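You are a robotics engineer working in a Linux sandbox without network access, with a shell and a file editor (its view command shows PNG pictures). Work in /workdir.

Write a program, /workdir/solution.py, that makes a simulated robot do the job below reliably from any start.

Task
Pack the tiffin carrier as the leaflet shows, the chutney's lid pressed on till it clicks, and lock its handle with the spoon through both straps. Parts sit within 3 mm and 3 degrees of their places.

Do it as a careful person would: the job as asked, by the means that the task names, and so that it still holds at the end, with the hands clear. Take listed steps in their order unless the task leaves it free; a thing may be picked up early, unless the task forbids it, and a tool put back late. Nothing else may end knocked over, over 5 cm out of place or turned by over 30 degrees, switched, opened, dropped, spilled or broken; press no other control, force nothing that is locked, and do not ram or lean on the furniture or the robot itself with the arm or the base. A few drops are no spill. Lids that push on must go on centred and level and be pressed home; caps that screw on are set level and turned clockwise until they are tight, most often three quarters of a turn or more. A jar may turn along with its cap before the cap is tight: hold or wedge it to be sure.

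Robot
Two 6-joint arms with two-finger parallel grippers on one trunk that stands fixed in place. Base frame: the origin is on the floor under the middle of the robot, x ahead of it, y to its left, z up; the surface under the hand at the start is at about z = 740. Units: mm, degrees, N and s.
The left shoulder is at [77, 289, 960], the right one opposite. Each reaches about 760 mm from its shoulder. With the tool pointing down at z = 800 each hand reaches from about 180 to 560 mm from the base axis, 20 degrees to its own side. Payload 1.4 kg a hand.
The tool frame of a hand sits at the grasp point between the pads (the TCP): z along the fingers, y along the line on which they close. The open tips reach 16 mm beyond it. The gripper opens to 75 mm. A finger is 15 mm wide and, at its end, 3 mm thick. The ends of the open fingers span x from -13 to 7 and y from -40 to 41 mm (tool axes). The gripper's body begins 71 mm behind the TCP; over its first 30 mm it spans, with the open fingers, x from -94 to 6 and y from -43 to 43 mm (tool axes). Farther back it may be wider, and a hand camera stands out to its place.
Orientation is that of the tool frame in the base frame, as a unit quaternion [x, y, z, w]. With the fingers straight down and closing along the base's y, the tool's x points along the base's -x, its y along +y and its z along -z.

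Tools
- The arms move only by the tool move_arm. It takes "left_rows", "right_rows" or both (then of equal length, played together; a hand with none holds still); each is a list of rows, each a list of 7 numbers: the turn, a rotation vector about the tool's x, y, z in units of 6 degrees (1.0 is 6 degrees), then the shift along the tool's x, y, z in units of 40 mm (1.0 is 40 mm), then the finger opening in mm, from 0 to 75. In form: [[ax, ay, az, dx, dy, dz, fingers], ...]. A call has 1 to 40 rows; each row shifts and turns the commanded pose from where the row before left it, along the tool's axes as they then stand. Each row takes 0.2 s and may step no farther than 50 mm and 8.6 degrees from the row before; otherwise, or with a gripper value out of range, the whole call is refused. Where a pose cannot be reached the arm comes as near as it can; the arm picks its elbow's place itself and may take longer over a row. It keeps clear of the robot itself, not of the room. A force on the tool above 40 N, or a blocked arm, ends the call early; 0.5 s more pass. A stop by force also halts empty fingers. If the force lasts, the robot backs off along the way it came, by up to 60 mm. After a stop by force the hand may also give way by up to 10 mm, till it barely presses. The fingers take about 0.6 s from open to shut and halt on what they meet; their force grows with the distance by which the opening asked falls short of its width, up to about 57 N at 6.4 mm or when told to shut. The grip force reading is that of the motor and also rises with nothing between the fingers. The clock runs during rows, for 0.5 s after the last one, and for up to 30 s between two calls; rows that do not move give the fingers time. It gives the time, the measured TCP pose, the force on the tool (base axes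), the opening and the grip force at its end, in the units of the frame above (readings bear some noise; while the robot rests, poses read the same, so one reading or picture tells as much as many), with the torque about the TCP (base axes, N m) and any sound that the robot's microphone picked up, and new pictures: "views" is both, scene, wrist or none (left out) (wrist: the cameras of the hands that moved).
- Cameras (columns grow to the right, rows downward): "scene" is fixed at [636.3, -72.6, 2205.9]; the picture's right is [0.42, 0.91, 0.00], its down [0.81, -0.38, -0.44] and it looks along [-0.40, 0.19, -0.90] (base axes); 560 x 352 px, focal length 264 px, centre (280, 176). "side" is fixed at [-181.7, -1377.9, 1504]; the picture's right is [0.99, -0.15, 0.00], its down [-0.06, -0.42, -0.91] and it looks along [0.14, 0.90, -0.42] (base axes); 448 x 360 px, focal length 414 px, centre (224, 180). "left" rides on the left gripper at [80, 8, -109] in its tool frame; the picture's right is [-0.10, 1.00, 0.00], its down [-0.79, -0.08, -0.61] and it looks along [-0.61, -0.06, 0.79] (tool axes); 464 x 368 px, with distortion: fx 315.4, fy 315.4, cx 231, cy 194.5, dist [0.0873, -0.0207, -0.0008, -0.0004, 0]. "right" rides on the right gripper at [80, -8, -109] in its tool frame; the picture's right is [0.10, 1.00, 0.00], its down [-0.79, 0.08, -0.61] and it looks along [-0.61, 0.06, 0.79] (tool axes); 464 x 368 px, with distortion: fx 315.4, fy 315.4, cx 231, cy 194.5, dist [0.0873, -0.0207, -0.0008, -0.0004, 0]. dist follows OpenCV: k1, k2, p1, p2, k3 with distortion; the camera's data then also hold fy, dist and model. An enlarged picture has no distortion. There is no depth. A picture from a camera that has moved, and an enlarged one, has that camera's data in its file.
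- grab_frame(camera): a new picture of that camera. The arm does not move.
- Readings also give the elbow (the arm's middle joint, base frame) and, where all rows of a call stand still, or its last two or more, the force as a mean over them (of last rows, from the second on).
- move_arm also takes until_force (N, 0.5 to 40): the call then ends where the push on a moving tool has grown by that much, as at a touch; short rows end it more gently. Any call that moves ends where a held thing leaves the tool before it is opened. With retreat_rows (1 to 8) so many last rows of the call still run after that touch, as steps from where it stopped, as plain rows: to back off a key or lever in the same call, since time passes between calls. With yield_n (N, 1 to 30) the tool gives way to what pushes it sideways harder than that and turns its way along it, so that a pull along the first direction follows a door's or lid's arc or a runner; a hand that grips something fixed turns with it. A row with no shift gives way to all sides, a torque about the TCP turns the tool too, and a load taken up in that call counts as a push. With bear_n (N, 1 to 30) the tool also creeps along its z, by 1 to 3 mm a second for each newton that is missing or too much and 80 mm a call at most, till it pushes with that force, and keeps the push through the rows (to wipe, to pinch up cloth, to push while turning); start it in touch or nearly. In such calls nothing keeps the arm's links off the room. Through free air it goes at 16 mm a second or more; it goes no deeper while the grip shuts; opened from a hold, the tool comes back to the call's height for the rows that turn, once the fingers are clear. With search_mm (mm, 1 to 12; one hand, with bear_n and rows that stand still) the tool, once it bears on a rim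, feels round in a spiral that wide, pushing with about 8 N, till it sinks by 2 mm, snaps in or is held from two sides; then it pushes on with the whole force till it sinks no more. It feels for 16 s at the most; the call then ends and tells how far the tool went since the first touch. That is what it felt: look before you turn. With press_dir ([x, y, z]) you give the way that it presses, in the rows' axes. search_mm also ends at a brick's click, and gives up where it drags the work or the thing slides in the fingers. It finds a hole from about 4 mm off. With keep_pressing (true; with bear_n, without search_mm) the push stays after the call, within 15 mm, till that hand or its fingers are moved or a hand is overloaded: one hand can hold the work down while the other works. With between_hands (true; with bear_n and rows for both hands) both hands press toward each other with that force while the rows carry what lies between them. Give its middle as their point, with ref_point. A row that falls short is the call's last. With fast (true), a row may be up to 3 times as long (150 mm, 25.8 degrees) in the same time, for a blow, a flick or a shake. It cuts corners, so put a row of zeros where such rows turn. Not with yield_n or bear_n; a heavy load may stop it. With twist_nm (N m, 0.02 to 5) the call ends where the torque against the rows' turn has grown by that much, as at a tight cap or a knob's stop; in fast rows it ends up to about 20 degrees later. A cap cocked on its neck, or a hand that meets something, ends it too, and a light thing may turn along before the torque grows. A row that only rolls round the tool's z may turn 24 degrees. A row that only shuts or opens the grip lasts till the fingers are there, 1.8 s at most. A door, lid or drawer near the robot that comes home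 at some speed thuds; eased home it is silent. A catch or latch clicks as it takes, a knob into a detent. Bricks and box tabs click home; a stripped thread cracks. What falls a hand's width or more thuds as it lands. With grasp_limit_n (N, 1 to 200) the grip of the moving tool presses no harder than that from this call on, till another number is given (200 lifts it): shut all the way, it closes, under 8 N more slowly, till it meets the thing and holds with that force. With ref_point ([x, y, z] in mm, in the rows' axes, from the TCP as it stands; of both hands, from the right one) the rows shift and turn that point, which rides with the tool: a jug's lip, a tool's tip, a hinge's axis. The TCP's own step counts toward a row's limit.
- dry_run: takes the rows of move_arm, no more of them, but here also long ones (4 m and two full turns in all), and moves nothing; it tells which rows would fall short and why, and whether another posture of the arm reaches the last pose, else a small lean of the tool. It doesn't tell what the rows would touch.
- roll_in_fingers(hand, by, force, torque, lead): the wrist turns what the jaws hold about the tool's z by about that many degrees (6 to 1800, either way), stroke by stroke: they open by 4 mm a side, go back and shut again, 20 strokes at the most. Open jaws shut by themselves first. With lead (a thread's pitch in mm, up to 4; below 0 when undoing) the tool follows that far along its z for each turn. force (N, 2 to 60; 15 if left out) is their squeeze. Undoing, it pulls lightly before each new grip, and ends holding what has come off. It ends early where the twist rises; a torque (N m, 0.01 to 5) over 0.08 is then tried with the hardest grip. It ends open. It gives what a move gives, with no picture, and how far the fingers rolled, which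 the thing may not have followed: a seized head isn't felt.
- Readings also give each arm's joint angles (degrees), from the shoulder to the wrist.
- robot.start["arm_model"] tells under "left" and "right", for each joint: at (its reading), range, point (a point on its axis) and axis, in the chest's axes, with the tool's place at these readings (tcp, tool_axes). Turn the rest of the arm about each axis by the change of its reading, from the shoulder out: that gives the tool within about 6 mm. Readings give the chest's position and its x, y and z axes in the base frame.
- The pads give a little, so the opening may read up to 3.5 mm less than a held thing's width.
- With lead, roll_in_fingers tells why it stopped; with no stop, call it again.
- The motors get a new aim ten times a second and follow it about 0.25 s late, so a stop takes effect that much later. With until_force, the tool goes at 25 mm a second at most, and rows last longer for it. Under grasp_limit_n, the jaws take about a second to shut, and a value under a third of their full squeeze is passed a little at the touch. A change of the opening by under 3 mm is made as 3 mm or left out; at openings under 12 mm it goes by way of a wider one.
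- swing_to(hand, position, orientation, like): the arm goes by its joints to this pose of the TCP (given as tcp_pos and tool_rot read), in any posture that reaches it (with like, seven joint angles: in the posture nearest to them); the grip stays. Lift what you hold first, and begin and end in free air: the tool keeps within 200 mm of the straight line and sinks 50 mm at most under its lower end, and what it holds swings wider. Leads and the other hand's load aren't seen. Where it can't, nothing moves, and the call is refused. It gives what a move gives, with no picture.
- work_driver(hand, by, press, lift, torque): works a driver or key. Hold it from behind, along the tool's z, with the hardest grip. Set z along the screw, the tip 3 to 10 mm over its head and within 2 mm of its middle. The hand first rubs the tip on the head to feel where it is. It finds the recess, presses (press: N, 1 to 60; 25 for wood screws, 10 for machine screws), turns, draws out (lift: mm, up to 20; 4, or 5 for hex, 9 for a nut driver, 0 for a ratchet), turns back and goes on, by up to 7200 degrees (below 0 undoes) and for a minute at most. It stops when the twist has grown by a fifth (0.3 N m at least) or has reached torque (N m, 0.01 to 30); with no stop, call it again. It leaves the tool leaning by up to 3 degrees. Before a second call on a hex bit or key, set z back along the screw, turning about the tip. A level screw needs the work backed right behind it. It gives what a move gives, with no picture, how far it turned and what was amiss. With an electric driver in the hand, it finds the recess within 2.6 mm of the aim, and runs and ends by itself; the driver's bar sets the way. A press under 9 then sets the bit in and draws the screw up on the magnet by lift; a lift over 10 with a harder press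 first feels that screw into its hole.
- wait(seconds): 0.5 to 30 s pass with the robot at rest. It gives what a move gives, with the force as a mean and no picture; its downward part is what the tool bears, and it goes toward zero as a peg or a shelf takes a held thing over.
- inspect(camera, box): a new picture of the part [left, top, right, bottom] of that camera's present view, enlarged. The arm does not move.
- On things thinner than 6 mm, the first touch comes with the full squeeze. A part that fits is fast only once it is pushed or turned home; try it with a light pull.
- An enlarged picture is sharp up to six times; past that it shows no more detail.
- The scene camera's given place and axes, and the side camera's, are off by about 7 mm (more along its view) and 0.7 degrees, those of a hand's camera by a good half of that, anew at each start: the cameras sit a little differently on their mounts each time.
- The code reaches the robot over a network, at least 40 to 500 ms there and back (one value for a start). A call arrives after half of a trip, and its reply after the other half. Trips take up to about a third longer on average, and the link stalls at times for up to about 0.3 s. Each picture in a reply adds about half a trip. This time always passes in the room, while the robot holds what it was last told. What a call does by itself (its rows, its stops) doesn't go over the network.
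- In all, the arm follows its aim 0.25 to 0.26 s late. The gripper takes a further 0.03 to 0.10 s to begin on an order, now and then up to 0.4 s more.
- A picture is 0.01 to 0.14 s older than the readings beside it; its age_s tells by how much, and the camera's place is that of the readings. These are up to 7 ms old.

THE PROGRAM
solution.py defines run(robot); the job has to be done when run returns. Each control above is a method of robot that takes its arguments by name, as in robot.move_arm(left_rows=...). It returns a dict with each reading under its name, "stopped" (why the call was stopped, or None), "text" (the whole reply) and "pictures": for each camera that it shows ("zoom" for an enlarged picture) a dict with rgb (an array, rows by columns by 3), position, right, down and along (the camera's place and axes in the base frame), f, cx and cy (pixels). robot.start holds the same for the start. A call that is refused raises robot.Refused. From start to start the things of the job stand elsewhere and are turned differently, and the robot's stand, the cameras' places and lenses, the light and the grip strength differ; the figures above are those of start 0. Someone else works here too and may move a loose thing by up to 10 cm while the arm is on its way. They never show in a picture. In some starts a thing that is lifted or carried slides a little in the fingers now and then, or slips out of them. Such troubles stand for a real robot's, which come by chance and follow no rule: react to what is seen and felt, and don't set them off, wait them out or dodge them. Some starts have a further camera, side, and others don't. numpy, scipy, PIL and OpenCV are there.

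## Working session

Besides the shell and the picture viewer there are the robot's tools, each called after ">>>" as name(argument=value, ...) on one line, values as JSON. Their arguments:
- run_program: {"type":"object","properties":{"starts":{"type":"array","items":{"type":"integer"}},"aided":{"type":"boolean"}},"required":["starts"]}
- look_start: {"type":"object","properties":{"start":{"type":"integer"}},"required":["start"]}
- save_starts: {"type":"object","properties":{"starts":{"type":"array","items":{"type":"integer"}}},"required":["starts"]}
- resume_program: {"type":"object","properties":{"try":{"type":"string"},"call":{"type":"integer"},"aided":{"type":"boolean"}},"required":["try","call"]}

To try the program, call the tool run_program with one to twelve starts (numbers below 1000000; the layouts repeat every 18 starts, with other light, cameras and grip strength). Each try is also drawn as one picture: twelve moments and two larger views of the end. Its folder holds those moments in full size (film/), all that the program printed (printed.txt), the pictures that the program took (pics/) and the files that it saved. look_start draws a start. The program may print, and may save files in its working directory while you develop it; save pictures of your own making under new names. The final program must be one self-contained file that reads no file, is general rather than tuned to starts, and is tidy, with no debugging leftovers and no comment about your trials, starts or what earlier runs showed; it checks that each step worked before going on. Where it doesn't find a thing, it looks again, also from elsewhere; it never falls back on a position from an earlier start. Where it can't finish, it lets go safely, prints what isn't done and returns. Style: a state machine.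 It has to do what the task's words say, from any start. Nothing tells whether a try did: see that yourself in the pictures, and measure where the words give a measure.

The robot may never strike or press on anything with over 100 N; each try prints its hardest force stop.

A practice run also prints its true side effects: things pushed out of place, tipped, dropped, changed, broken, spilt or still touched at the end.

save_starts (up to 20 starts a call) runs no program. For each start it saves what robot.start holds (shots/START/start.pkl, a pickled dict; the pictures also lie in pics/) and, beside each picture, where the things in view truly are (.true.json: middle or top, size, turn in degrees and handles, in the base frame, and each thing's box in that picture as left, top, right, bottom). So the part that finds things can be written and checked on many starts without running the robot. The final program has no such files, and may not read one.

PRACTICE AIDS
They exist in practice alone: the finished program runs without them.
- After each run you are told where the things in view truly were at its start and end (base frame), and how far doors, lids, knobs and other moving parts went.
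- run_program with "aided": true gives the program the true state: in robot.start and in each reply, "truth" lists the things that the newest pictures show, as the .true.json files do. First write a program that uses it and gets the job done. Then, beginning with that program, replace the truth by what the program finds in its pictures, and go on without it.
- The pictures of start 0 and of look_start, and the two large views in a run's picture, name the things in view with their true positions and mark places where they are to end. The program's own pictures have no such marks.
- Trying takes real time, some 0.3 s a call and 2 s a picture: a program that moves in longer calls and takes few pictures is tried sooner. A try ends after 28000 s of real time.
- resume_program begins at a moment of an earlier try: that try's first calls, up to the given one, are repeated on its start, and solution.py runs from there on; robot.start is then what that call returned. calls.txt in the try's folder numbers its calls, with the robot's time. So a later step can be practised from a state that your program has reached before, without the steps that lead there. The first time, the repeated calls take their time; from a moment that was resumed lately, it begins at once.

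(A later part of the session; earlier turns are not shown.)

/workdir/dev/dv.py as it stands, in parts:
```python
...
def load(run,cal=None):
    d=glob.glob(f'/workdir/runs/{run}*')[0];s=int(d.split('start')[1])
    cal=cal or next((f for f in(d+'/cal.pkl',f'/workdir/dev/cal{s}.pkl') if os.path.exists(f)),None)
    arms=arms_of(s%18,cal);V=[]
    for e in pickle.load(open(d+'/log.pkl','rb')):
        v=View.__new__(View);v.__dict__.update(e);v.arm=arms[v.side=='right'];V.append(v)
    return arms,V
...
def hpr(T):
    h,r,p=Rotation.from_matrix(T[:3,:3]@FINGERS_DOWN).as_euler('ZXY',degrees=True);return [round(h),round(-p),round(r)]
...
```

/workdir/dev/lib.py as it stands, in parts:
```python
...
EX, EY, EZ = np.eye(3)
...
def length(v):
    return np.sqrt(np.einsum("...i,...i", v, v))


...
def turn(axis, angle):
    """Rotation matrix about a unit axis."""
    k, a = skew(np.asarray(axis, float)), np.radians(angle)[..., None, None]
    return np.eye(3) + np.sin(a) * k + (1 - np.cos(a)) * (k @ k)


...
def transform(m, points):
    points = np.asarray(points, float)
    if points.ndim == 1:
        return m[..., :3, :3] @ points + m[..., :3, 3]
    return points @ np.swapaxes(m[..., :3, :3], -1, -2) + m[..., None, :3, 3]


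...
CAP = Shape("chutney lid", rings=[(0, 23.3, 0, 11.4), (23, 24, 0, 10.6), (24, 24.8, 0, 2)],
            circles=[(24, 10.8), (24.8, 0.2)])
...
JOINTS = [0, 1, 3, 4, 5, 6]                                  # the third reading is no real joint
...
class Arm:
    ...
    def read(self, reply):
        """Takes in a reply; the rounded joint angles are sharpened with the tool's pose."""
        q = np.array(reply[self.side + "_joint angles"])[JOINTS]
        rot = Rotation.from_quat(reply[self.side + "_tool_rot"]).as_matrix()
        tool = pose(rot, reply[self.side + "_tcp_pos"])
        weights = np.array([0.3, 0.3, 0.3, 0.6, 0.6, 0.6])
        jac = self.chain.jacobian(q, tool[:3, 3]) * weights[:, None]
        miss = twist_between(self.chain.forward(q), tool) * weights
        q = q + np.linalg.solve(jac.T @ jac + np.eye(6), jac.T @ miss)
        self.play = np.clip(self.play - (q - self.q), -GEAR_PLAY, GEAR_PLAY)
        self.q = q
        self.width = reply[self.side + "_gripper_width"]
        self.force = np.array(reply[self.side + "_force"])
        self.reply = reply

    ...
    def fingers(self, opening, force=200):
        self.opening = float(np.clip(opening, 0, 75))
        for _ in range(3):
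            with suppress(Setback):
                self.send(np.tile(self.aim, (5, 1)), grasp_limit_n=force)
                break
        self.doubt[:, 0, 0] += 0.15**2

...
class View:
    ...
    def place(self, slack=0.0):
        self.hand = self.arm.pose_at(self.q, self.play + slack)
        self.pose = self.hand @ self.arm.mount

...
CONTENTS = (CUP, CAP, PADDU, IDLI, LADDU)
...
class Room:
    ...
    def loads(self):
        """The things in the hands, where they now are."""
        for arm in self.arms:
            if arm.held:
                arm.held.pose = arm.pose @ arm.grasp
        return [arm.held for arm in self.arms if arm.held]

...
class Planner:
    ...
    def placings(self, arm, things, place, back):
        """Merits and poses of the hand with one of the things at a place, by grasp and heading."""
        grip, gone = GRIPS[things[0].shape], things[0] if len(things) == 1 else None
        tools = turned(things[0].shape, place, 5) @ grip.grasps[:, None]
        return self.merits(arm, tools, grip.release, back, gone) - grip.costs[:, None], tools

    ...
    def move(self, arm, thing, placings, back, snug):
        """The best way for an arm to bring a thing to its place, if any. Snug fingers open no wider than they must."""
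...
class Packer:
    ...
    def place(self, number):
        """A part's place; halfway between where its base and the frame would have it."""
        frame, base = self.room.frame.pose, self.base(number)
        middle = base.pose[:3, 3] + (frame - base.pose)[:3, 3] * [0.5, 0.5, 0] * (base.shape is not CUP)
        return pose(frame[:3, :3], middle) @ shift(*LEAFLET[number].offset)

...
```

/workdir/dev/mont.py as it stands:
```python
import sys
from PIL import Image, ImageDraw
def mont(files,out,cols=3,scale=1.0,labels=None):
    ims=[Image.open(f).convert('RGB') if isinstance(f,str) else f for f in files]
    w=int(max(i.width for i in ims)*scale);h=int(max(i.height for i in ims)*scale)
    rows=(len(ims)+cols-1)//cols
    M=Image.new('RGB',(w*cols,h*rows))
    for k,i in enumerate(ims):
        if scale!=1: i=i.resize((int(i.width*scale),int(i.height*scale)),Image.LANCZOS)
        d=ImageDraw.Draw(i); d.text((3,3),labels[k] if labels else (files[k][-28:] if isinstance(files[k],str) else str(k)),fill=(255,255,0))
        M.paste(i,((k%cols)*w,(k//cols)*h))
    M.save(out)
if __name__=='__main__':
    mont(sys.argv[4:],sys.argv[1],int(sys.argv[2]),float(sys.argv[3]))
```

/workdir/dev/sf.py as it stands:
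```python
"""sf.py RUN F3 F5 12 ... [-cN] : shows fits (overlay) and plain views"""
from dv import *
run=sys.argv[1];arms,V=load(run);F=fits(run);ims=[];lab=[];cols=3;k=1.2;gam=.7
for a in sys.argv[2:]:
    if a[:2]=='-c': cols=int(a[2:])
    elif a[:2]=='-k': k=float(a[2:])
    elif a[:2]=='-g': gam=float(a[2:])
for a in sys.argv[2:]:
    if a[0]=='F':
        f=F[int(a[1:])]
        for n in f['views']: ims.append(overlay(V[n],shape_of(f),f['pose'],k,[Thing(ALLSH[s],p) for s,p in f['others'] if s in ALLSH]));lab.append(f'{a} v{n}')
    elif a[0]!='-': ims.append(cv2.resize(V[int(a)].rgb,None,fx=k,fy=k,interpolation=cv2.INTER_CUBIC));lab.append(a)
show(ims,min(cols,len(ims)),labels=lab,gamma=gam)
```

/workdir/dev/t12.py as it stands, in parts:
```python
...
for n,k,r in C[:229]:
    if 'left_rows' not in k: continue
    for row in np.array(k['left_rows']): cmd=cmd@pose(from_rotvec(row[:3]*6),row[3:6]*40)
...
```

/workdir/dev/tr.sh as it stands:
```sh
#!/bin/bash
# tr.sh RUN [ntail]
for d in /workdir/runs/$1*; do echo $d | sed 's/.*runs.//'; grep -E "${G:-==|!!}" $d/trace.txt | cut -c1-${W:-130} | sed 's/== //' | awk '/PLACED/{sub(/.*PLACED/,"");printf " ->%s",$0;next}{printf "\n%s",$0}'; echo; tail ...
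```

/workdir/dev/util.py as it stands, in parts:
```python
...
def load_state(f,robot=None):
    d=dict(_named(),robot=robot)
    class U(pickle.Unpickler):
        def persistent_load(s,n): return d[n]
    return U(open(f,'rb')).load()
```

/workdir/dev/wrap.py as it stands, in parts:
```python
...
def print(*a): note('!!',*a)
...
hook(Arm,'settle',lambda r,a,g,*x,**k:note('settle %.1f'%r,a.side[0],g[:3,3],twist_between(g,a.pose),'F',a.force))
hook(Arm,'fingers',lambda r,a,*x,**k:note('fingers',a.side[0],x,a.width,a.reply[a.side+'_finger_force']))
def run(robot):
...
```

>>> run_program(starts=[1,2,5,6])

```text
start 1: the program ran to its end; ended at 2506 s after 1285 calls; force stops 0; side effects: none; picture: runs/039_start1/film.png
truly, at the start (base frame, mm): carrier frame middle [403.0, 57.0, 824.0], turned -94.0 degrees; tiffin tin middle [276.0, 221.0, 763.0], turned 93.0 degrees; tiffin tin middle [285.0, 391.0, 763.0], turned 83.0 degrees; tiffin tin middle [464.0, 420.0, 763.0], turned -94.0 degrees; shallow tiffin lid middle [511.0, 246.0, 748.0], turned 90.0 degrees; fried paddu dumpling middle [330.0, -106.0, 757.0], turned -128.0 degrees; fried paddu dumpling middle [401.0, -85.0, 757.0], turned -98.0 degrees; fried paddu dumpling middle [279.0, -180.0, 757.0], turned 64.0 degrees; fried paddu dumpling middle [436.0, -346.0, 753.0], turned 21.0 degrees; small idli middle [624.0, -321.0, 750.0], turned 172.0 degrees; small idli middle [359.0, -193.0, 754.0], turned 93.0 degrees; small idli middle [565.0, 130.0, 750.0], turned -108.0 degrees; boondi laddu middle [429.0, -176.0, 759.0], turned 173.0 degrees; boondi laddu middle [304.0, -257.0, 759.0], turned -161.0 degrees; chutney cup middle [236.0, 73.0, 754.0], turned 94.0 degrees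; carrier handle middle [644.0, 377.0, 763.0], turned -108.0 degrees
truly, at the end (base frame, mm): carrier frame middle [404.0, 57.0, 824.0], turned -94.0 degrees; tiffin tin middle [405.0, 58.0, 809.0], turned -62.0 degrees; tiffin tin middle [404.0, 58.0, 767.0], turned -95.0 degrees; tiffin tin middle [405.0, 57.0, 851.0], turned -110.0 degrees; shallow tiffin lid middle [405.0, 58.0, 878.0], turned 80.0 degrees; fried paddu dumpling middle [427.0, 34.0, 761.0], turned -141.0 degrees; fried paddu dumpling middle [430.0, 79.0, 761.0], turned -93.0 degrees; fried paddu dumpling middle [380.0, 37.0, 761.0], turned 33.0 degrees; fried paddu dumpling middle [385.0, 82.0, 761.0], turned 131.0 degrees; small idli middle [433.0, 57.0, 800.0], turned -172.0 degrees; small idli middle [390.0, 84.0, 800.0], turned 126.0 degrees; small idli middle [388.0, 34.0, 800.0], turned -177.0 degrees; boondi laddu middle [381.0, 36.0, 847.0], turned 99.0 degrees; boondi laddu middle [382.0, 82.0, 847.0], turned 24.0 degrees; chutney cup middle [422.0, 57.0, 846.0], turned -180.0 degrees; carrier handle middle [404.0, 58.0, 910.0], turned -94.0 degrees

start 2: the program ran to its end; ended at 3022 s after 1501 calls; force stops 0; side effects: none; picture: runs/039_start2/film.png
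truly, at the start (base frame, mm): carrier frame middle [418.0, -36.0, 824.0], turned -81.0 degrees; tiffin tin middle [267.0, 91.0, 763.0], turned 89.0 degrees; tiffin tin middle [321.0, 259.0, 763.0], turned 89.0 degrees; tiffin tin middle [479.0, 343.0, 763.0], turned 102.0 degrees; shallow tiffin lid middle [467.0, 123.0, 748.0], turned 90.0 degrees; fried paddu dumpling middle [272.0, -202.0, 757.0], turned -85.0 degrees; fried paddu dumpling middle [334.0, -188.0, 757.0], turned 9.0 degrees; fried paddu dumpling middle [318.0, -378.0, 757.0], turned -56.0 degrees; fried paddu dumpling middle [554.0, -146.0, 753.0], turned 88.0 degrees; small idli middle [648.0, -335.0, 750.0], turned -122.0 degrees; small idli middle [340.0, -290.0, 754.0], turned -105.0 degrees; small idli middle [467.0, -180.0, 754.0], turned 172.0 degrees; boondi laddu middle [432.0, -282.0, 759.0], turned 174.0 degrees; boondi laddu middle [421.0, -410.0, 759.0], turned 68.0 degrees; chutney cup middle [299.0, -95.0, 754.0], turned 76.0 degrees; carrier handle middle [575.0, 168.0, 763.0], turned -93.0 degrees
truly, at the end (base frame, mm): carrier frame middle [417.0, -36.0, 824.0], turned -82.0 degrees; tiffin tin middle [417.0, -37.0, 851.0], turned -57.0 degrees; tiffin tin middle [417.0, -36.0, 767.0], turned -49.0 degrees; tiffin tin middle [417.0, -36.0, 809.0], turned 31.0 degrees; shallow tiffin lid middle [417.0, -37.0, 878.0], turned 91.0 degrees; fried paddu dumpling middle [400.0, -60.0, 761.0], turned -108.0 degrees; fried paddu dumpling middle [439.0, -10.0, 761.0], turned -24.0 degrees; fried paddu dumpling middle [392.0, -15.0, 761.0], turned 44.0 degrees; fried paddu dumpling middle [444.0, -57.0, 761.0], turned 9.0 degrees; small idli middle [446.0, -34.0, 800.0], turned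 -131.0 degrees; small idli middle [400.0, -13.0, 800.0], turned -59.0 degrees; small idli middle [406.0, -62.0, 800.0], turned -69.0 degrees; boondi laddu middle [391.0, -17.0, 847.0], turned -140.0 degrees; boondi laddu middle [397.0, -63.0, 847.0], turned 42.0 degrees; chutney cup middle [437.0, -33.0, 846.0], turned 155.0 degrees; carrier handle middle [417.0, -37.0, 910.0], turned -82.0 degrees

start 5: the program ran to its end; ended at 1171 s after 456 calls; force stops 0; side effects: none; picture: runs/039_start5/film.png
truly, at the start (base frame, mm): carrier frame middle [441.0, -73.0, 824.0], turned -77.0 degrees; tiffin tin middle [278.0, 93.0, 763.0], turned 92.0 degrees; tiffin tin middle [300.0, 290.0, 763.0], turned 92.0 degrees; tiffin tin middle [633.0, 309.0, 763.0], turned -92.0 degrees; shallow tiffin lid middle [454.0, 159.0, 748.0], turned 82.0 degrees; fried paddu dumpling middle [305.0, -185.0, 757.0], turned 57.0 degrees; fried paddu dumpling middle [303.0, -422.0, 757.0], turned 45.0 degrees; fried paddu dumpling middle [373.0, -446.0, 753.0], turned 80.0 degrees; fried paddu dumpling middle [579.0, -5.0, 753.0], turned 32.0 degrees; small idli middle [373.0, -300.0, 754.0], turned 63.0 degrees; small idli middle [508.0, -357.0, 753.0], turned -83.0 degrees; small idli middle [374.0, -224.0, 754.0], turned 160.0 degrees; boondi laddu middle [668.0, -337.0, 755.0], turned -45.0 degrees; boondi laddu middle [569.0, -402.0, 755.0], turned 21.0 degrees; chutney cup middle [293.0, -17.0, 754.0], turned 103.0 degrees; carrier handle middle [577.0, 136.0, 763.0], turned -107.0 degrees
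truly, at the end (base frame, mm): carrier frame middle [441.0, -73.0, 824.0], turned -77.0 degrees; tiffin tin middle [441.0, -74.0, 767.0], turned 45.0 degrees; tiffin tin middle [300.0, 290.0, 763.0], turned 92.0 degrees; tiffin tin middle [633.0, 309.0, 763.0], turned -92.0 degrees; shallow tiffin lid middle [454.0, 159.0, 748.0], turned 82.0 degrees; fried paddu dumpling middle [414.0, -57.0, 761.0], turned 61.0 degrees; fried paddu dumpling middle [426.0, -101.0, 761.0], turned 32.0 degrees; fried paddu dumpling middle [459.0, -47.0, 761.0], turned 144.0 degrees; fried paddu dumpling middle [579.0, -5.0, 753.0], turned 32.0 degrees; small idli middle [373.0, -300.0, 754.0], turned 63.0 degrees; small idli middle [508.0, -357.0, 753.0], turned -83.0 degrees; small idli middle [374.0, -224.0, 754.0], turned 159.0 degrees; boondi laddu middle [668.0, -337.0, 755.0], turned -45.0 degrees; boondi laddu middle [569.0, -402.0, 755.0], turned 21.0 degrees; chutney cup middle [293.0, -17.0, 754.0], turned 103.0 degrees; carrier handle middle [546.0, 42.0, 763.0], turned -107.0 degrees

start 6: the program ran to its end; ended at 3172 s after 1639 calls; force stops 0; side effects: none; picture: runs/039_start6/film.png
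truly, at the start (base frame, mm): carrier frame middle [457.0, 52.0, 824.0], turned 109.0 degrees; tiffin tin middle [252.0, 209.0, 763.0], turned 102.0 degrees; tiffin tin middle [303.0, 388.0, 763.0], turned 78.0 degrees; tiffin tin middle [466.0, 432.0, 763.0], turned 100.0 degrees; shallow tiffin lid middle [406.0, 214.0, 748.0], turned 89.0 degrees; fried paddu dumpling middle [221.0, -131.0, 757.0], turned -81.0 degrees; fried paddu dumpling middle [251.0, -347.0, 755.0], turned 117.0 degrees; fried paddu dumpling middle [372.0, -116.0, 757.0], turned 73.0 degrees; fried paddu dumpling middle [289.0, -93.0, 757.0], turned -44.0 degrees; small idli middle [307.0, -204.0, 754.0], turned 67.0 degrees; small idli middle [313.0, -284.0, 754.0], turned 104.0 degrees; small idli middle [557.0, -282.0, 750.0], turned 3.0 degrees; boondi laddu middle [387.0, -198.0, 759.0], turned 178.0 degrees; boondi laddu middle [232.0, -265.0, 759.0], turned 147.0 degrees; chutney cup middle [217.0, 88.0, 754.0], turned 63.0 degrees; carrier handle middle [521.0, 232.0, 763.0], turned -80.0 degrees
truly, at the end (base frame, mm): carrier frame middle [457.0, 53.0, 824.0], turned 110.0 degrees; tiffin tin middle [459.0, 52.0, 809.0], turned -34.0 degrees; tiffin tin middle [458.0, 53.0, 767.0], turned -86.0 degrees; tiffin tin middle [459.0, 52.0, 851.0], turned 79.0 degrees; shallow tiffin lid middle [458.0, 51.0, 878.0], turned 104.0 degrees; fried paddu dumpling middle [472.0, 82.0, 761.0], turned 106.0 degrees; fried paddu dumpling middle [445.0, 24.0, 761.0], turned 30.0 degrees; fried paddu dumpling middle [429.0, 67.0, 761.0], turned -83.0 degrees; small idli middle [437.0, 71.0, 800.0], turned 52.0 degrees; small idli middle [454.0, 23.0, 800.0], turned -124.0 degrees; small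 idli middle [486.0, 63.0, 800.0], turned 31.0 degrees; boondi laddu middle [429.0, 67.0, 847.0], turned -149.0 degrees; carrier handle middle [458.0, 52.0, 910.0], turned -70.0 degrees; long locking spoon middle [461.0, 38.0, 890.0], turned -70.0 degrees; green chutney lid middle [475.0, 56.0, 857.0], turned -90.0 degrees; noodle sieve middle [443.0, 615.0, 746.0], turned 90.0 degrees
```

```bash
cd /workdir; dev/tr.sh 039 1
```

```text
039_start1

103 MOVE 0 tin l 80,15,0 -104,15,0 m-0.2 
133 !! Setback: the tin has slid in the fingers -> [0.6 1.1 0.9] t0.7 
187 MOVE 2 paddu l 50,-15,-5 21,-15,-5 m-1.9  -> [0 -0.1 0.3] t0.0 [1]
233 MOVE 1 paddu r 30,25,-10 136,25,-10 m-4.2  -> [-0.5 1 0.3] t0.0 
283 MOVE 4 paddu l -30,25,-10 -35,25,-10 m-2.8 
316 !! Setback: the paddu is held up -> [-0.4 1.3 0.1] t0.0 [3]
362 MOVE 3 paddu r 0,25,10 35,25,10 m-5.2 
397 !! move_arm stopped in row 6 (right hand): the held thing left the tool; the commanded pose is now the measured one ['stopped 
397 !! Setback: the right arm was stopped: stopped in row 6 (right hand): the held thing left the tool; the commanded pose is now 
412 MOVE 3 paddu r 40,30,5 20,30,5 m-23.4  -> [0.6 1.6 -0.3] t0.0 [1]
478 MOVE 1 paddu l -4,-5,10 -8,-5,10 m-17.4 
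536 !! OFF [-3.1 2 0.] t0.0 
538 MOVE 1 paddu l -19,-5,10 -9,-5,10 m-13.7  -> [-0.4 1.4 -0.8] t0.0 
597 MOVE 5 tin l 50,10,0 -104,10,0 m-0.2  -> [-0.7 0.3 -0.3] t0.6 
652 MOVE 7 idli l 100,-15,0 31,-15,0 m-4.2  -> [-0.6 1.1 0.4] t0.0 [6]
703 MOVE 6 idli r -70,-15,4 -40,-15,4 m-7.0  -> [0.6 -0.9 0.2] t0.0 
747 MOVE 8 idli r -20,35,0 -4,35,0 m-0.8  -> [-1 -0.9 -0.9] t0.0 
799 MOVE 9 tin l -60,10,0 -74,10,0 m-0.2  -> [1.2 0.6 -0.1] t0.4 
848 MOVE 10 chutney cup l -90,20,0 -4,20,0 m-0.5  -> [-0.8 1 -1.2] t0.2 
901 MOVE 12 laddu l -60,40,5 -134,40,5 m-1.4  -> [-1.1 1.5 -0.6] t0.0 [11]
966 MOVE 11 laddu r -60,35,-5 131,35,-5 m-1.2  -> [0.5 -0.5 -0.7] t0.0 
1020 MOVE 13 chutney lid l -100,5,0 -4,5,0 m-1.4  -> [0.1 0.1 1.6] t1.2 
1073 !! move_arm None ['heard: snap'] -> [-0.3 0 0.5] t0.7 
1083 MOVE 14 lid l 80,0,0 71,0,0 m-1.0  -> [-0.1 0.2 1.] t0.7 
1132 MOVE 15 handle l -108,-10,20 -94,-10,20 m-0.7  -> [-0.8 0.1 1.3] t0.3 
1182 MOVE 16 spoon r 83,10,0 86,10,0 m-0.2  -> [1 -0.5 0.5] t0.5 
1285 !! The carrier is packed and locked.
1285 !! The carrier is packed and locked.
039_start2

105 MOVE 0 tin l 40,15,0 -96,15,0 m-0.2 
133 !! Setback: the tin is held up -> [0.9 0.2 0.5] t1.2 
199 MOVE 1 paddu r -100,-20,5 -21,-20,5 m-2.5 
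248 !! OFF [-1.4 2.8 0.] t0.0 
249 MOVE 1 paddu r -12,-5,10 -11,-5,10 m-8.3  -> [-1 1.4 -0.] t0.0 
297 MOVE 2 paddu l -100,25,10 -131,25,10 m-3.2 
362 !! OFF [-1.9 1.7 0.5] t0.0 
364 MOVE 2 paddu l 9,0,-10 19,0,-10 m-18.2  -> [-0.5 1.4 0.9] t0.0 [1]
434 MOVE 1 paddu r -11,0,10 9,0,10 m-16.7  -> [-1.6 0.1 0.] t0.0 
487 MOVE 3 paddu r 70,25,10 38,25,10 m-3.1  -> [0 1.8 -0.1] t0.0 
538 MOVE 4 paddu r 50,25,-10 -27,25,-10 m-5.5 
547 !! Setback: the paddu is not where it was
561 MOVE 4 paddu r 50,25,-10 -27,25,-10 m-5.5  -> [1.9 0.4 -0.2] t0.0 
608 MOVE 5 tin l -30,15,0 -102,15,0 m-0.2  -> [1.3 0 -0.] t0.8 
655 MOVE 6 idli r -80,-15,4 -27,-15,4 m-4.6 
704 !! OFF [1.3 -3.1 -0.4] t0.0 
705 MOVE 6 idli r -18,-5,8 -22,-5,8 m-22.5  -> [0.5 0.2 -0.7] t0.0 
770 MOVE 7 idli r -30,5,4 88,5,4 m-5.9  -> [-1.7 -0.2 0.4] t0.0 
808 MOVE 8 idli r 30,35,0 8,35,0 m-0.9 
858 !! OFF [3.9 -0.3 -1.2] t0.0 
859 MOVE 8 idli l -162,-5,4 -162,-5,4 m-13.9 
870 !! move_arm stopped in row 8 (left hand): the held thing left the tool; the commanded pose is now the measured one ['stopped i
870 !! Setback: the left arm was stopped: stopped in row 8 (left hand): the held thing left the tool; the commanded pose is now th
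884 MOVE 8 idli r 0,30,0 8,30,0 m-8.8  -> [1.7 -0.7 0.1] t0.0 
928 MOVE 9 tin l 40,15,0 -107,15,0 m-0.2  -> [0.4 -0.1 -0.6] t0.3 
982 MOVE 10 chutney cup l -60,20,0 8,20,0 m-0.5 
1038 !! OFF [-1.3 2 -1.6] t0.2 
1039 MOVE 10 chutney cup r 8,25,0 8,25,0 m-4.2 
1096 !! OFF [1.6 -2.4 -1.] t0.1 
1098 MOVE 10 chutney cup r -1,20,0 8,20,0 m-3.9  -> [-0.1 0.3 -1.2] t0.2 
1148 MOVE 11 laddu r -80,5,5 -32,5,5 m-1.3  -> [1.3 0.1 -0.2] t0.0 
1196 MOVE 12 laddu r 70,0,-5 43,0,-5 m-1.2  -> [-0.1 0.1 -0.1] t0.0 
1233 MOVE 13 chutney lid l -30,30,0 8,30,0 m-1.6  -> [0.1 -0.1 1.4] t1.5 
1297 !! move_arm None ['heard: snap'] -> [0.5 -0.3 0.2] t0.4 
1309 MOVE 14 lid l 60,0,0 63,0,0 m-0.9  -> [0.3 -0.7 0.3] t0.7 
1359 MOVE 15 handle l -93,15,10 -82,15,10 m-0.3  -> [1.1 0.1 1.3] t0.4 
1416 MOVE 16 spoon r 92,10,-5 98,10,-5 m-0.3  -> [0.1 -0.2 -0.4] t0.8 
1501 !! The carrier is packed and locked.
1501 !! The carrier is packed and locked.
039_start5

164 MOVE 0 tin r 160,20,0 113,20,0 m-0.3  -> [-0.3 1.3 0.] t0.7 
236 MOVE 1 paddu r -10,0,10 -7,0,10 m-2.2  -> [0 0 -0.9] t0.0 
273 MOVE 2 paddu r 30,-5,-10 23,-5,-10 m-5.0  -> [0.1 1.3 -0.1] t0.0 
319 MOVE 3 paddu r -20,25,10 43,25,10 m-2.8  -> [1 1.1 -0.5] t0.0 
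367 MOVE 4 paddu l -30,35,0 -115,35,0 m-0.5 RELAY
370 !! Setback: the paddu is not where it was
381 MOVE 4 paddu l -30,35,0 -115,35,0 m-0.5 RELAY
384 !! Setback: the paddu is not where it was
395 MOVE 4 paddu l -30,35,0 -115,35,0 m-0.5 RELAY
398 !! Setback: the paddu is not where it was
409 MOVE 4 paddu l -30,35,0 -115,35,0 m-0.5 RELAY
412 !! Setback: the paddu is not where it was
423 MOVE 4 paddu l -30,35,0 -115,35,0 m-0.5 RELAY
426 !! Setback: the paddu is not where it was
438 MOVE 4 paddu l -30,35,0 -115,35,0 m-0.5 RELAY
441 !! Setback: the paddu is not where it was
453 MOVE 4 paddu l -30,35,0 -115,35,0 m-0.5 RELAY
456 !! Setback: the paddu is not where it was
456 !! Setback: the paddu is not where it was
039_start6

102 MOVE 0 tin l 80,15,0 -86,15,0 m-0.2  -> [-0.6 -0.1 0.2] t0.7 
162 MOVE 1 paddu r 30,5,10 -1,5,10 m-2.8  -> [0.1 2.4 0.2] t0.0 
223 MOVE 2 paddu l -90,25,10 -126,25,10 m-4.2  -> [0.8 1.7 0.4] t0.0 [1]
282 MOVE 1 paddu l 19,-5,10 15,-5,10 m-16.7  -> [0.3 -1.3 -0.4] t0.0 
352 MOVE 2 paddu l 34,-5,-10 27,-5,-10 m-14.9  -> [-0.4 0.2 -0.6] t0.0 
404 MOVE 3 paddu r 70,25,10 50,25,10 m-2.2 
459 !! OFF [-3.7 4.6 0.3] t0.0 
461 MOVE 3 paddu r 49,45,5 40,45,5 m-21.8 
515 !! OFF [-4.9 0.2 -0.5] t0.0 
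516 MOVE 3 paddu r 50,25,10 50,25,10 m-20.5 
555 !! move_arm stopped in row 6 (right hand): the held thing left the tool; the commanded pose is now the measured one ['stopped 
555 !! Setback: the right arm was stopped: stopped in row 6 (right hand): the held thing left the tool; the commanded pose is now 
569 MOVE 3 paddu r 30,25,10 50,25,10 m-12.5  -> [-0.1 0.6 -0.6] t0.0 
651 MOVE 4 paddu l -90,25,-10 -15,25,-10 m-4.5  -> [-0.6 -0.8 -1.] t0.0 
707 MOVE 5 tin l 50,10,0 -80,10,0 m-0.2  -> [0.9 1.5 -0.6] t0.6 
763 MOVE 6 idli r 100,10,0 70,10,0 m-0.2 RELAY
801 MOVE 6 idli l -70,10,-4 -55,10,-4 m-6.8  -> [1.3 1.5 -0.7] t0.0 
848 MOVE 7 idli r 90,10,0 70,10,0 m-0.2 RELAY
880 MOVE 7 idli l -90,-10,4 60,-10,4 m-5.1  -> [0.7 0.4 -0.3] t0.0 
934 MOVE 8 idli r 0,35,0 20,35,0 m-0.8 
995 !! OFF [2.5 -0.7 -0.4] t0.0 
997 MOVE 8 idli l 9,30,0 19,30,0 m-11.9  -> [0.3 0.1 -0.9] t0.0 
1049 MOVE 9 tin l -60,10,0 -80,10,0 m-0.2  -> [0.9 1 0.3] t0.5 
1106 MOVE 10 chutney cup l 40,-20,0 -85,-20,0 m-0.6 RELAY
1143 MOVE 10 chutney cup l 5,20,0 20,20,0 m-0.5  -> [-0.1 0.7 -1.5] t0.1 
1188 MOVE 11 laddu r -40,5,15 -5,5,15 m-3.0  -> [-0.4 1.8 -0.9] t0.0 
1228 MOVE 12 laddu l -90,40,0 -115,40,0 m-0.9  -> [1 0.5 -0.3] t0.0 
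1280 MOVE 13 chutney lid l -60,15,0 20,15,0 m-1.4 
1336 !! OFF [0.2 -0.2 1.2] t1.7 
1337 MOVE 13 chutney lid l -70,13,0 20,15,0 m-5.8  -> [-0.3 0.2 1.3] t0.2 
1412 !! move_arm None ['heard: snap'] -> [-0.2 0.1 0.2] t1.1 
1422 MOVE 14 lid l 60,0,0 75,0,0 m-1.1  -> [0.8 -0.9 0.9] t0.7 
1469 MOVE 15 handle l -80,15,0 -70,15,0 m-0.2  -> [0.4 0.6 1.2] t0.1 
1507 MOVE 16 spoon r 90,10,-5 110,10,-5 m-0.3 
1534 !! Setback: the spoon has slid in the fingers -> [-0.4 -1.5 0.] t0.8 
1639 !! The carrier is packed and locked.
1639 !! The carrier is packed and locked.
```

```bash
cd /workdir/dev; export OMP_NUM_THREADS=1 OPENBLAS_NUM_THREADS=1
cat > acc.py <<'E'
"""acc.py RUN: error budget of each placing of contents"""
from dv import *
np.set_printoptions(precision=1,sign='+',floatmode='fixed')
rows=[]
for d in sorted(sum((glob.glob(f'/workdir/runs/{r}*') for r in sys.argv[1:]),[])):
    fs=sorted(glob.glob(d+'/state*'),key=lambda f:(int(os.path.basename(f)[5:9]),os.path.getmtime(f)));calls=pickle.load(open(d+'/calls.pkl','rb'));c0=int(os.path.basename(fs[0])[5:9])
    for i,f in enumerate(fs):
        if not f.endswith('release.pkl'): continue
        p,_=load_state(f);a=p.move.arm
        if not p.direct or a.held.shape not in CONTENTS or a.held.shape is CAP: continue
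        n=int(os.path.basename(f)[5:9]);t,=p.room.loads();pl=p.place(p.number);e0=t.middle-transform(pl,t.shape.middle);w=a.width
        a.read(calls[n-c0][2]);t,=p.room.loads();e1=t.middle-transform(pl,t.shape.middle)
        nx=[g for g in fs[i+1:] if g.endswith('check.pkl')]
        if not nx: continue
        m=int(os.path.basename(nx[0])[5:9]);nx=[g for g in fs if int(os.path.basename(g)[5:9])>m]
        q,_=load_state(nx[0]);e2=(q.move.thing.pose-q.place(p.number))[:3,3]
        h=hpr(a.pose);R=turn(EZ,h[0]);g=transform(a.grasp,t.shape.middle)
        print(d[-2:],'%2d'%p.number,t.shape.name[:5].ljust(5),a.side[0],'%4d %3d %3d'%tuple(h),'w%.1f %.1f'%(w,a.width),'g',g,'set',e0,'open',e1-e0,'res',e2[:2],'rest',(e2-e1)[:2],'hand',((e2-e1)@R)[:2],'again'*int(p.placings[p.number]>1))
        rows.append(np.r_[e0[:2],(e1-e0)[:2],e2[:2],(e2-e1)[:2],((e2-e1)@R)[:2]])
print(np.mean(rows,0),np.std(rows,0))
E
python3 acc.py 039; head -c 600 ../shots/0/pics/000_left.true.json
```

```text
t1  2 paddu l   21 -15  -5 w36.6 41.5 g [ -1.8  -0.3 +11.4] set [-0.1 -0.1 +8.6] open [-1.1 +0.6 +0.3] res [-0.1 -0.0] rest [+1.1 -0.5] hand [+0.8 -0.9] 
t1  1 paddu r  136  25 -10 w36.3 42.2 g [ -0.2  +0.2 +10.4] set [+0.1 +0.5 +7.9] open [-0.2 -0.1 -0.1] res [+1.0 +0.5] rest [+1.1 +0.1] hand [-0.8 -0.8] 
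t1  4 paddu l  -35  25 -10 w34.4 42.5 g [ +1.4  -0.5 +11.3] set [+0.1 -0.3 +7.2] open [+0.2 -0.3 +0.1] res [+1.3 +0.3] rest [+1.1 +0.9] hand [+0.4 +1.3] again
t1  3 paddu r   20  30   5 w36.3 42.2 g [ +0.3  +0.8 +11.8] set [+0.4 +0.1 +7.4] open [+0.0 -0.0 +0.0] res [+1.5 -0.7] rest [+1.1 -0.8] hand [+0.8 -1.1] again
t1  1 paddu l   -9  -5  10 w34.7 41.9 g [-1.9 -1.8 +9.2] set [-0.2 -0.3 +9.0] open [+0.0 -0.0 +0.0] res [+2.2 +3.0] rest [+2.4 +3.3] hand [+1.9 +3.6] again
t1  1 paddu l   -9  -5  10 w36.0 42.2 g [ +2.8  -1.0 +14.8] set [-0.1 +0.0 +8.1] open [-0.6 +0.4 -0.4] res [+1.5 +0.3] rest [+2.2 -0.1] hand [+2.2 +0.3] again
t1  7 idli  l   31 -15   0 w44.3 48.4 g [ -0.8  -0.2 +11.5] set [+0.5 -0.1 +8.1] open [-0.1 -0.3 +0.1] res [+1.2 +0.5] rest [+0.8 +0.8] hand [+1.1 +0.3] 
t1  6 idli  r  -41 -15   4 w43.7 47.7 g [ -0.7  +0.2 +11.9] set [-0.1 +0.1 +7.6] open [-0.1 -0.0 -0.0] res [-1.0 -0.6] rest [-0.8 -0.6] hand [-0.2 -1.0] 
t1  8 idli  r   -4  35   0 w44.0 48.0 g [ -2.9  -0.8 +14.1] set [+0.3 -0.0 +8.1] open [+0.1 +0.2 -0.0] res [-0.8 +1.1] rest [-1.3 +0.9] hand [-1.3 +0.8] 
t1 10 chutn l   -4  19   0 w43.1 51.1 g [ -2.5  -0.3 +12.0] set [-0.3 +0.2 -0.4] open [+0.0 +0.0 +0.0] res [+1.0 +0.7] rest [+1.3 +0.5] hand [+1.3 +0.6] 
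t1 12 laddu l -134  40   5 w31.6 36.6 g [ +0.6  -1.6 +12.7] set [+0.1 -0.3 +7.2] open [-0.1 +0.1 -0.0] res [+1.5 +1.0] rest [+1.6 +1.2] hand [-2.0 +0.3] 
t1 11 laddu r  131  35  -5 w31.0 36.9 g [ -3.9  +0.6 +11.5] set [+0.0 -0.7 +7.7] open [-1.8 -1.6 +0.1] res [-0.6 -0.4] rest [+1.2 +1.9] hand [+0.6 -2.2] 
t2  1 paddu r  -22 -20   5 w36.5 42.6 g [ -1.5  +0.5 +11.7] set [ +2.6  +1.7 +11.3] open [-0.2 -0.1 -0.2] res [+2.6 +1.8] rest [+0.1 +0.2] hand [+0.1 +0.2] 
t2  1 paddu r  -11  -5  10 w35.3 42.2 g [ -2.1  -0.3 +11.4] set [+0.2 +0.4 +7.8] open [+0.3 +0.2 -0.1] res [+1.3 +1.2] rest [+0.7 +0.6] hand [+0.6 +0.8] again
t2  2 paddu l -131  25  10 w36.5 42.6 g [-5.4 +0.6 +9.4] set [-0.2 -0.9 +7.1] open [+1.9 -0.1 -0.0] res [+1.4 +2.1] rest [-0.3 +3.1] hand [-2.2 -2.3] 
t2  2 paddu l   18   0 -10 w36.5 42.6 g [ -3.1  +1.4 +11.8] set [+0.1 +0.2 +7.5] open [+0.0 -0.0 -0.0] res [+1.4 +0.7] rest [+1.3 +0.5] hand [+1.4 +0.1] again
t2  1 paddu r    8   0  10 w32.3 42.2 g [ -1.5  -1.3 +10.2] set [-0.2 -0.4 +8.5] open [+0.1 +0.1 +0.1] res [-0.1 +1.6] rest [+0.0 +1.9] hand [+0.3 +1.9] again
t2  3 paddu r   38  25  10 w36.5 42.2 g [ -0.3  +1.4 +10.5] set [+0.1 +0.2 +8.5] open [+0.2 +0.3 -1.7] res [+1.7 +0.3] rest [+1.5 -0.2] hand [+1.1 -1.0] 
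t2  4 paddu r  -26  25 -10 w35.3 42.2 g [ -1.9  +1.3 +13.6] set [+0.4 +0.2 +8.2] open [-0.1 +0.7 -0.7] res [+0.7 -1.8] rest [+0.4 -2.7] hand [+1.5 -2.2] 
t2  6 idli  r  -28 -15   4 w44.5 48.3 g [ -2.3  +0.5 +10.1] set [+0.5 +0.2 +7.8] open [-3.2 -1.8 -3.0] res [-2.8 -1.7] rest [-0.1 -0.1] hand [-0.0 -0.1] 
t2  6 idli  r  -22  -5   8 w41.8 47.9 g [ -0.9  +1.2 +10.0] set [+0.1 +0.5 +7.7] open [+0.0 -0.0 +0.0] res [+0.2 -0.5] rest [+0.1 -1.0] hand [+0.4 -0.9] again
t2  7 idli  r   89   5   4 w43.7 47.5 g [-2.5 +0.4 +9.7] set [-0.3 +0.3 +8.4] open [+0.5 +0.4 +0.8] res [-0.4 +1.7] rest [-0.6 +1.1] hand [+1.0 +0.6] 
t2  8 idli  r    8  35   0 w41.4 47.5 g [ -2.8  +2.9 +14.6] set [-0.6 -0.3 +8.0] open [+1.4 +1.1 +0.7] res [+0.2 -3.9] rest [-0.6 -4.7] hand [-1.2 -4.6] 
t2  8 idli  r    8  30   0 w42.2 47.9 g [ -1.8  +1.9 +12.8] set [-0.1 +0.3 +7.9] open [-0.0 -0.1 -0.0] res [-0.5 -1.8] rest [-0.3 -2.0] hand [-0.6 -1.9] again
t2 10 chutn l    8  20   0 w43.3 51.3 g [ -2.3  +0.1 +12.8] set [+0.9 +0.3 -1.7] open [+0.1 -0.1 +0.2] res [+1.8 +1.6] rest [+0.8 +1.5] hand [+1.0 +1.3] 
t2 10 chutn r    8  26   0 w43.3 51.3 g [ -2.2  +1.4 +14.0] set [-0.4 -0.2 -1.6] open [-0.0 -0.0 +0.0] res [-2.1 -1.9] rest [-1.7 -1.7] hand [-2.0 -1.4] again
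t2 10 chutn r    9  21   0 w42.9 50.9 g [ -1.7  +0.4 +13.4] set [+0.7 +0.4 -0.9] open [+0.3 -0.0 -0.1] res [+0.3 +0.2] rest [-0.6 -0.2] hand [-0.7 -0.1] again
t2 11 laddu r  -32   5   5 w30.8 36.9 g [ -1.1  +0.3 +10.6] set [-0.0 -0.4 +7.9] open [+0.0 +0.1 +0.0] res [+0.2 -1.3] rest [+0.2 -0.9] hand [+0.7 -0.7] 
t2 12 laddu r   43   0  -5 w31.2 36.5 g [-3.0 +0.5 +9.7] set [+0.2 -0.5 +8.0] open [+0.3 +0.2 -0.3] res [+0.1 +0.1] rest [-0.3 +0.4] hand [+0.0 +0.5] 
t5  1 paddu r   -6   0  10 w32.2 42.1 g [ -2.1  -0.1 +10.1] set [-0.2 +0.2 +7.9] open [-1.0 -0.5 -1.7] res [+0.0 -0.0] rest [+1.2 +0.3] hand [+1.2 +0.4] 
t5  2 paddu r   23  -5 -10 w32.4 42.4 g [ -1.2  -0.4 +10.4] set [+0.0 +0.3 +7.6] open [-1.3 -0.8 -1.0] res [+1.2 +0.2] rest [+2.6 +0.7] hand [+2.7 -0.3] 
t5  3 paddu r   43  25  10 w36.1 42.1 g [ -0.7  +0.5 +11.4] set [+0.1 +0.4 +7.9] open [+0.3 +0.2 -0.0] res [+1.3 -0.7] rest [+0.9 -1.3] hand [-0.2 -1.5] 
t6  1 paddu r   -1   5  10 w32.9 41.9 g [-2.1 -0.4 +9.6] set [+1.0 +0.8 +8.7] open [-0.2 -0.1 +0.1] res [+2.3 +0.7] rest [+1.4 +0.0] hand [+1.4 +0.0] 
t6  2 paddu l -126  25  10 w34.4 42.5 g [ +1.0  -1.9 +11.7] set [+0.4 -0.2 +8.0] open [-0.1 +0.1 -0.0] res [+1.9 -0.2] rest [+1.6 -0.1] hand [-0.9 +1.4] 
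t6  1 paddu l   15  -5  10 w36.3 42.2 g [ -2.1  -0.2 +10.4] set [-0.1 +0.0 +7.0] open [-0.1 +0.1 -0.1] res [-1.1 -0.7] rest [-1.0 -0.8] hand [-1.2 -0.5] again
t6  2 paddu l   30  -5 -10 w32.9 41.9 g [-2.3 -0.7 +9.7] set [+0.1 +0.0 +8.1] open [+0.2 -0.1 +0.2] res [+0.0 +0.4] rest [-0.2 +0.4] hand [+0.1 +0.5] again
t6  3 paddu r   50  25  10 w34.7 41.5 g [ +1.2  -0.7 +10.8] set [-0.4 -0.1 +8.4] open [-1.2 -1.0 -3.5] res [+3.1 +5.1] rest [+4.6 +6.2] hand [+7.7 +0.4] 
t6  3 paddu r   40  45   6 w36.0 41.9 g [ -0.7  -0.7 +12.7] set [-0.5 -0.1 +8.1] open [+0.7 +1.4 +1.1] res [-1.5 +4.6] rest [-1.8 +3.3] hand [+0.8 +3.7] again
t6  3 paddu r   50  25  10 w34.4 42.2 g [ -1.9  +0.5 +12.8] set [+0.8 +1.2 +9.1] open [-0.3 -0.2 -0.3] res [+0.6 +0.3] rest [+0.1 -0.7] hand [-0.5 -0.5] again
t6  4 paddu l  -15  25 -10 w34.4 42.5 g [ -2.2  -0.2 +11.7] set [-0.1 +0.6 +7.2] open [+0.1 +0.1 -0.0] res [-1.0 +0.3] rest [-1.0 -0.4] hand [-0.9 -0.6] 
t6  6 idli  l  -55  10  -4 w41.9 47.7 g [+0.5 -0.2 +9.6] set [+0.3 -0.2 +8.1] open [+0.1 +0.0 +0.6] res [+1.9 -0.6] rest [+1.4 -0.5] hand [+1.2 +0.9] 
t6  7 idli  l   61 -10   4 w43.1 48.0 g [-3.0 -0.1 +7.8] set [+0.6 +0.0 +7.6] open [-0.0 +0.0 -0.0] res [+0.7 -0.6] rest [+0.0 -0.6] hand [-0.5 -0.3] 
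t6  8 idli  r   19  35   0 w42.8 47.7 g [ -1.8  +1.5 +13.9] set [-0.4 -0.0 +8.5] open [+0.0 -0.0 +0.0] res [+0.1 -2.6] rest [+0.5 -2.5] hand [-0.3 -2.6] 
t6  8 idli  l   20  30   0 w44.3 48.0 g [ -1.2  +0.7 +11.1] set [+0.3 -0.1 +8.4] open [+0.0 -0.0 +0.0] res [+0.2 -0.2] rest [-0.1 -0.1] hand [-0.2 -0.1] again
t6 10 chutn l   20  20   0 w43.1 51.1 g [ -1.7  -0.1 +13.4] set [+0.5 +0.1 -0.7] open [-0.0 -0.0 +0.0] res [+0.6 +0.4] rest [+0.2 +0.3] hand [+0.3 +0.2] 
t6 11 laddu r   -5   5  15 w30.7 36.6 g [ -2.2  -0.6 +11.3] set [+0.4 -0.0 +8.4] open [+0.0 +0.0 +0.0] res [+1.5 +1.0] rest [+1.2 +1.0] hand [+1.1 +1.1] 
t6 12 laddu l -115  40   0 w31.0 36.0 g [ +0.7  -1.2 +10.6] set [-0.3 +0.2 +7.6] open [-0.3 -0.6 +0.3] res [+0.8 -0.8] rest [+1.4 -0.3] hand [-0.3 +1.4] 
[+0.2 +0.1 -0.1 -0.0 +0.6 +0.2 +0.5 +0.2 +0.4 -0.1] [+0.5 +0.4 +0.7 +0.5 +1.2 +1.6 +1.2 +1.7 +1.5 +1.5]
{"time_s": 0.0, "things": [{"name": "carrier frame", "centre": [400.0, 45.0, 824.0], "size": [130.0, 130.0, 168.0], "yaw": -77.0, "tilt": 0, "foot_top_z": [740.0, 908.0], "box": [106, 63, 267, 210]}, {"name": "tiffin tin", "centre": [242.0, 222.0, 763.0], "size": [120.0, 120.0, 47.0], "yaw": 77.0, "tilt": 0, "foot_top_z": [740.0, 787.0], "box": [341, -5, 429, 13]}, {"name": "tiffin tin", "centre": [258.0, 403.0, 763.0], "size": [120.0, 120.0, 47.0], "yaw": 105.0, "tilt": 0, "foot_top_z": [740.0, 787.0]}, {"name": "tiffin tin", "centre": [424.0, 420.0, 763.0], "size": [120.0, 120.0, 47.0], "yaw
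```

```bash
cd /workdir; awk '$1>=367 && $1<=384' runs/039_start5/trace.txt | cut -c1-140; grep -E " -- (survey|orient|search)" runs/039_start*/trace.txt | head -20
```

```text
367 == MOVE 4 paddu l -30,35,0 -115,35,0 m-0.5 RELAY
368 fingers l (51,) 51.0 0.2
370 F63 paddu [115] [581.8 -3.1 739.] d [0.1 0.4 -0.1 0 0 -0.] sup 0.62 seen 1.00 [0.6 0.4 0.5 0 0 0.]
370 F64 paddu [115] [581.9 -3.2 739.] d [0.2 0.4 -0.1 0 0 -0.] sup 0.64 seen 1.00 [0.8 0.5 0.7 0 0 0.]
370 !! Setback: the paddu is not where it was
370 -- recover 84
371 settle 2.5 l [552.8 13.2 819.8] [2.3 0.7 0.6 0.2 -0.3 -0.] F [-1.8 1.3 1.2]
373 fingers l (75,) 75.0 0.1
373 -- choose 84
373 -- search 84
379 F65 paddu [118, 116, 117] [581.8 -4 739.3] d [-1.2 1.3 -2.7 0 0 -0.] sup 0.91 seen 3.00 [0.2 0.2 0.2 0 0 0.]
379 F66 paddu [118, 116, 117] [581.7 -4.1 739.4] d [1.7 4.2 -8.8 0 0 -0.] sup 0.91 seen 3.00 [0.2 0.2 0.2 0 0 0.]
379 -- choose 89
381 == MOVE 4 paddu l -30,35,0 -115,35,0 m-0.5 RELAY
382 fingers l (51,) 51.0 0.0
384 F67 paddu [119] [581.7 -3 739.3] d [-0.1 1 0 0 0 -0.] sup 0.64 seen 1.00 [0.6 0.4 0.5 0 0 0.]
384 F68 paddu [119] [581.6 -2.9 739.4] d [-0.2 1.1 0.1 0 0 -0.] sup 0.61 seen 1.00 [0.8 0.5 0.7 0 0 0.]
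384 !! Setback: the paddu is not where it was
384 -- recover 92
runs/039_start1/trace.txt:0 -- survey 1
runs/039_start1/trace.txt:103 -- orient 40
runs/039_start1/trace.txt:404 -- search 91
runs/039_start2/trace.txt:0 -- survey 1
runs/039_start2/trace.txt:105 -- orient 41
runs/039_start2/trace.txt:553 -- search 119
runs/039_start2/trace.txt:876 -- search 182
runs/039_start5/trace.txt:0 -- survey 0
runs/039_start5/trace.txt:103 -- orient 39
runs/039_start5/trace.txt:103 -- search 39
runs/039_start5/trace.txt:373 -- search 84
runs/039_start5/trace.txt:387 -- search 92
runs/039_start5/trace.txt:401 -- search 101
runs/039_start5/trace.txt:415 -- search 109
runs/039_start5/trace.txt:430 -- search 118
runs/039_start5/trace.txt:445 -- search 127
runs/039_start6/trace.txt:0 -- survey 1
runs/039_start6/trace.txt:102 -- orient 39
runs/039_start6/trace.txt:561 -- search 114
```

```bash
cd /workdir/dev; export OMP_NUM_THREADS=1 OPENBLAS_NUM_THREADS=1; cat > t1.py <<'E'
from dv import *
np.set_printoptions(precision=1,sign='+',floatmode='fixed')
for s in(1,2,6):
    calls=pickle.load(open(f'/workdir/runs/039_start{s}/calls.pkl','rb'));R=[]
    for i,(n,k,o) in enumerate(calls):
        if n=='move_arm' and 'grasp_limit_n' in k:
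            h='left' if 'left_rows' in k else 'right';p=calls[i-1][2]
            d=np.subtract(o[h+'_tcp_pos'],p[h+'_tcp_pos']);R.append((length(d),k[h+'_rows'][0][6],p[h+'_gripper_width']))
            if length(d)>1.9:
                print(s,i+1,h[0],p[h+'_gripper_width'],'>',o[h+'_gripper_width'],'f',p[h+'_finger_force'],d,np.subtract(o[h+'_joint angles'],p[h+'_joint angles'])[JOINTS],'prev',calls[i-1][0][:4],np.subtract(p[h+'_joint angles'],calls[i-2][2][h+'_joint angles'])[JOINTS])
    R=np.array(R);print(len(R),np.percentile(R[:,0],[50,75,90]))
E
python3 t1.py; python3 sf.py 039_start5 F63 F65 -k1 -c4
```

```text
1 172 l 1.9 > 12.7 f 55.0 [-1.0 +0.0 -2.1] [+0.1 +0.4 +0.0 -0.1 +0.0 +0.1] prev move [+0.0 +0.0 +0.0 -0.1 +0.0 +0.5]
1 228 l 41.5 > 74.4 f 0.2 [+0.2 -0.3 +2.1] [+0.1 -0.3 +0.0 -0.1 +0.0 +0.2] prev move [ -0.2  -3.2 -14.0 +17.0  +0.0  +0.2]
1 244 r 51.1 > 36.3 f 0.1 [+2.6 +0.1 +1.3] [+0.0 +0.0 -0.2 -0.3 -0.1 +0.0] prev move [+0.7 +3.2 -0.4 -3.0 +1.0 +0.6]
1 277 r 42.2 > 75.0 f 0.0 [+0.0 -0.2 +1.9] [+0.0 +0.0 -0.4 +0.5 +0.0 +0.0] prev move [ -0.6  -2.9  -7.9 +11.3  -0.4  -0.5]
1 295 l 50.5 > 36.0 f 0.1 [+1.6 -2.1 -0.2] [+0.0 +0.4 -0.4 -0.2 +0.0 -0.1] prev move [+0.0 +2.6 -1.1 -1.1 +0.0 +0.1]
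1 404 r 30.7 > 74.7 f 0.0 [+1.5 -0.2 +1.4] [-0.1 +0.0 -0.3 +0.1 +0.4 +0.0] prev move [ -0.4  -3.0  -8.8 +12.3  +0.1  -0.2]
1 472 r 42.2 > 75.0 f 0.1 [+0.4 -0.3 +2.1] [+0.0 +0.0 -0.5 +0.5 +0.1 +0.0] prev move [ +0.5  -3.7  -8.1 +12.5  +0.5  +0.4]
1 548 l 41.9 > 36.0 f 0.0 [+3.3 -1.8 +2.2] [+0.0 +0.1 -0.9 +0.2 +0.0 -0.1] prev move [+0.0 -0.1 -0.1 +0.0 +0.0 +0.1]
1 916 l 45.9 > 31.6 f 0.0 [+3.0 -2.1 +1.0] [+0.0 +0.4 -0.9 +0.1 +0.2 +0.0] prev move [+0.0 +3.1 -2.4 -0.8 +0.3 +0.1]
1 961 l 36.6 > 74.7 f 0.1 [-1.3 +0.9 -1.8] [+0.0 +0.0 +0.5 -0.1 -0.1 +0.0] prev move [+0.0 +0.0 +0.5 -0.6 +0.0 +0.2]
1 1010 r 31.0 > 36.9 f 4.7 [-1.6 -1.5 +0.3] [+0.0 +0.0 -0.1 +0.7 +0.0 +0.0] prev move [+0.0 +0.0 +0.0 +0.3 -0.1 +0.0]
1 1021 l 74.7 > 61.7 f 0.0 [+0.3 +0.9 +2.0] [-0.1 +0.0 -0.4 +0.0 +0.0 -0.2] prev move [+0.0 +0.0 +0.0 +0.0 +0.0 +0.0]Traceback (most recent call last):
  File "/workdir/dev/t1.py", line 10, in <module>
    print(s,i+1,h[0],p[h+'_gripper_width'],'>',o[h+'_gripper_width'],'f',p[h+'_finger_force'],d,np.subtract(o[h+'_joint angles'],p[h+'_joint angles'])[JOINTS],'prev',calls[i-1][0][:4],np.subtract(p[h+'_joint angles'],calls[i-2][2][h+'_joint angles'])[JOINTS])
                                                                                                                                                                                                                         ~~~~~~~~~~~~~^^^^^^^^^^^^^^^^^^^
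KeyError: 'left_joint angles'
```

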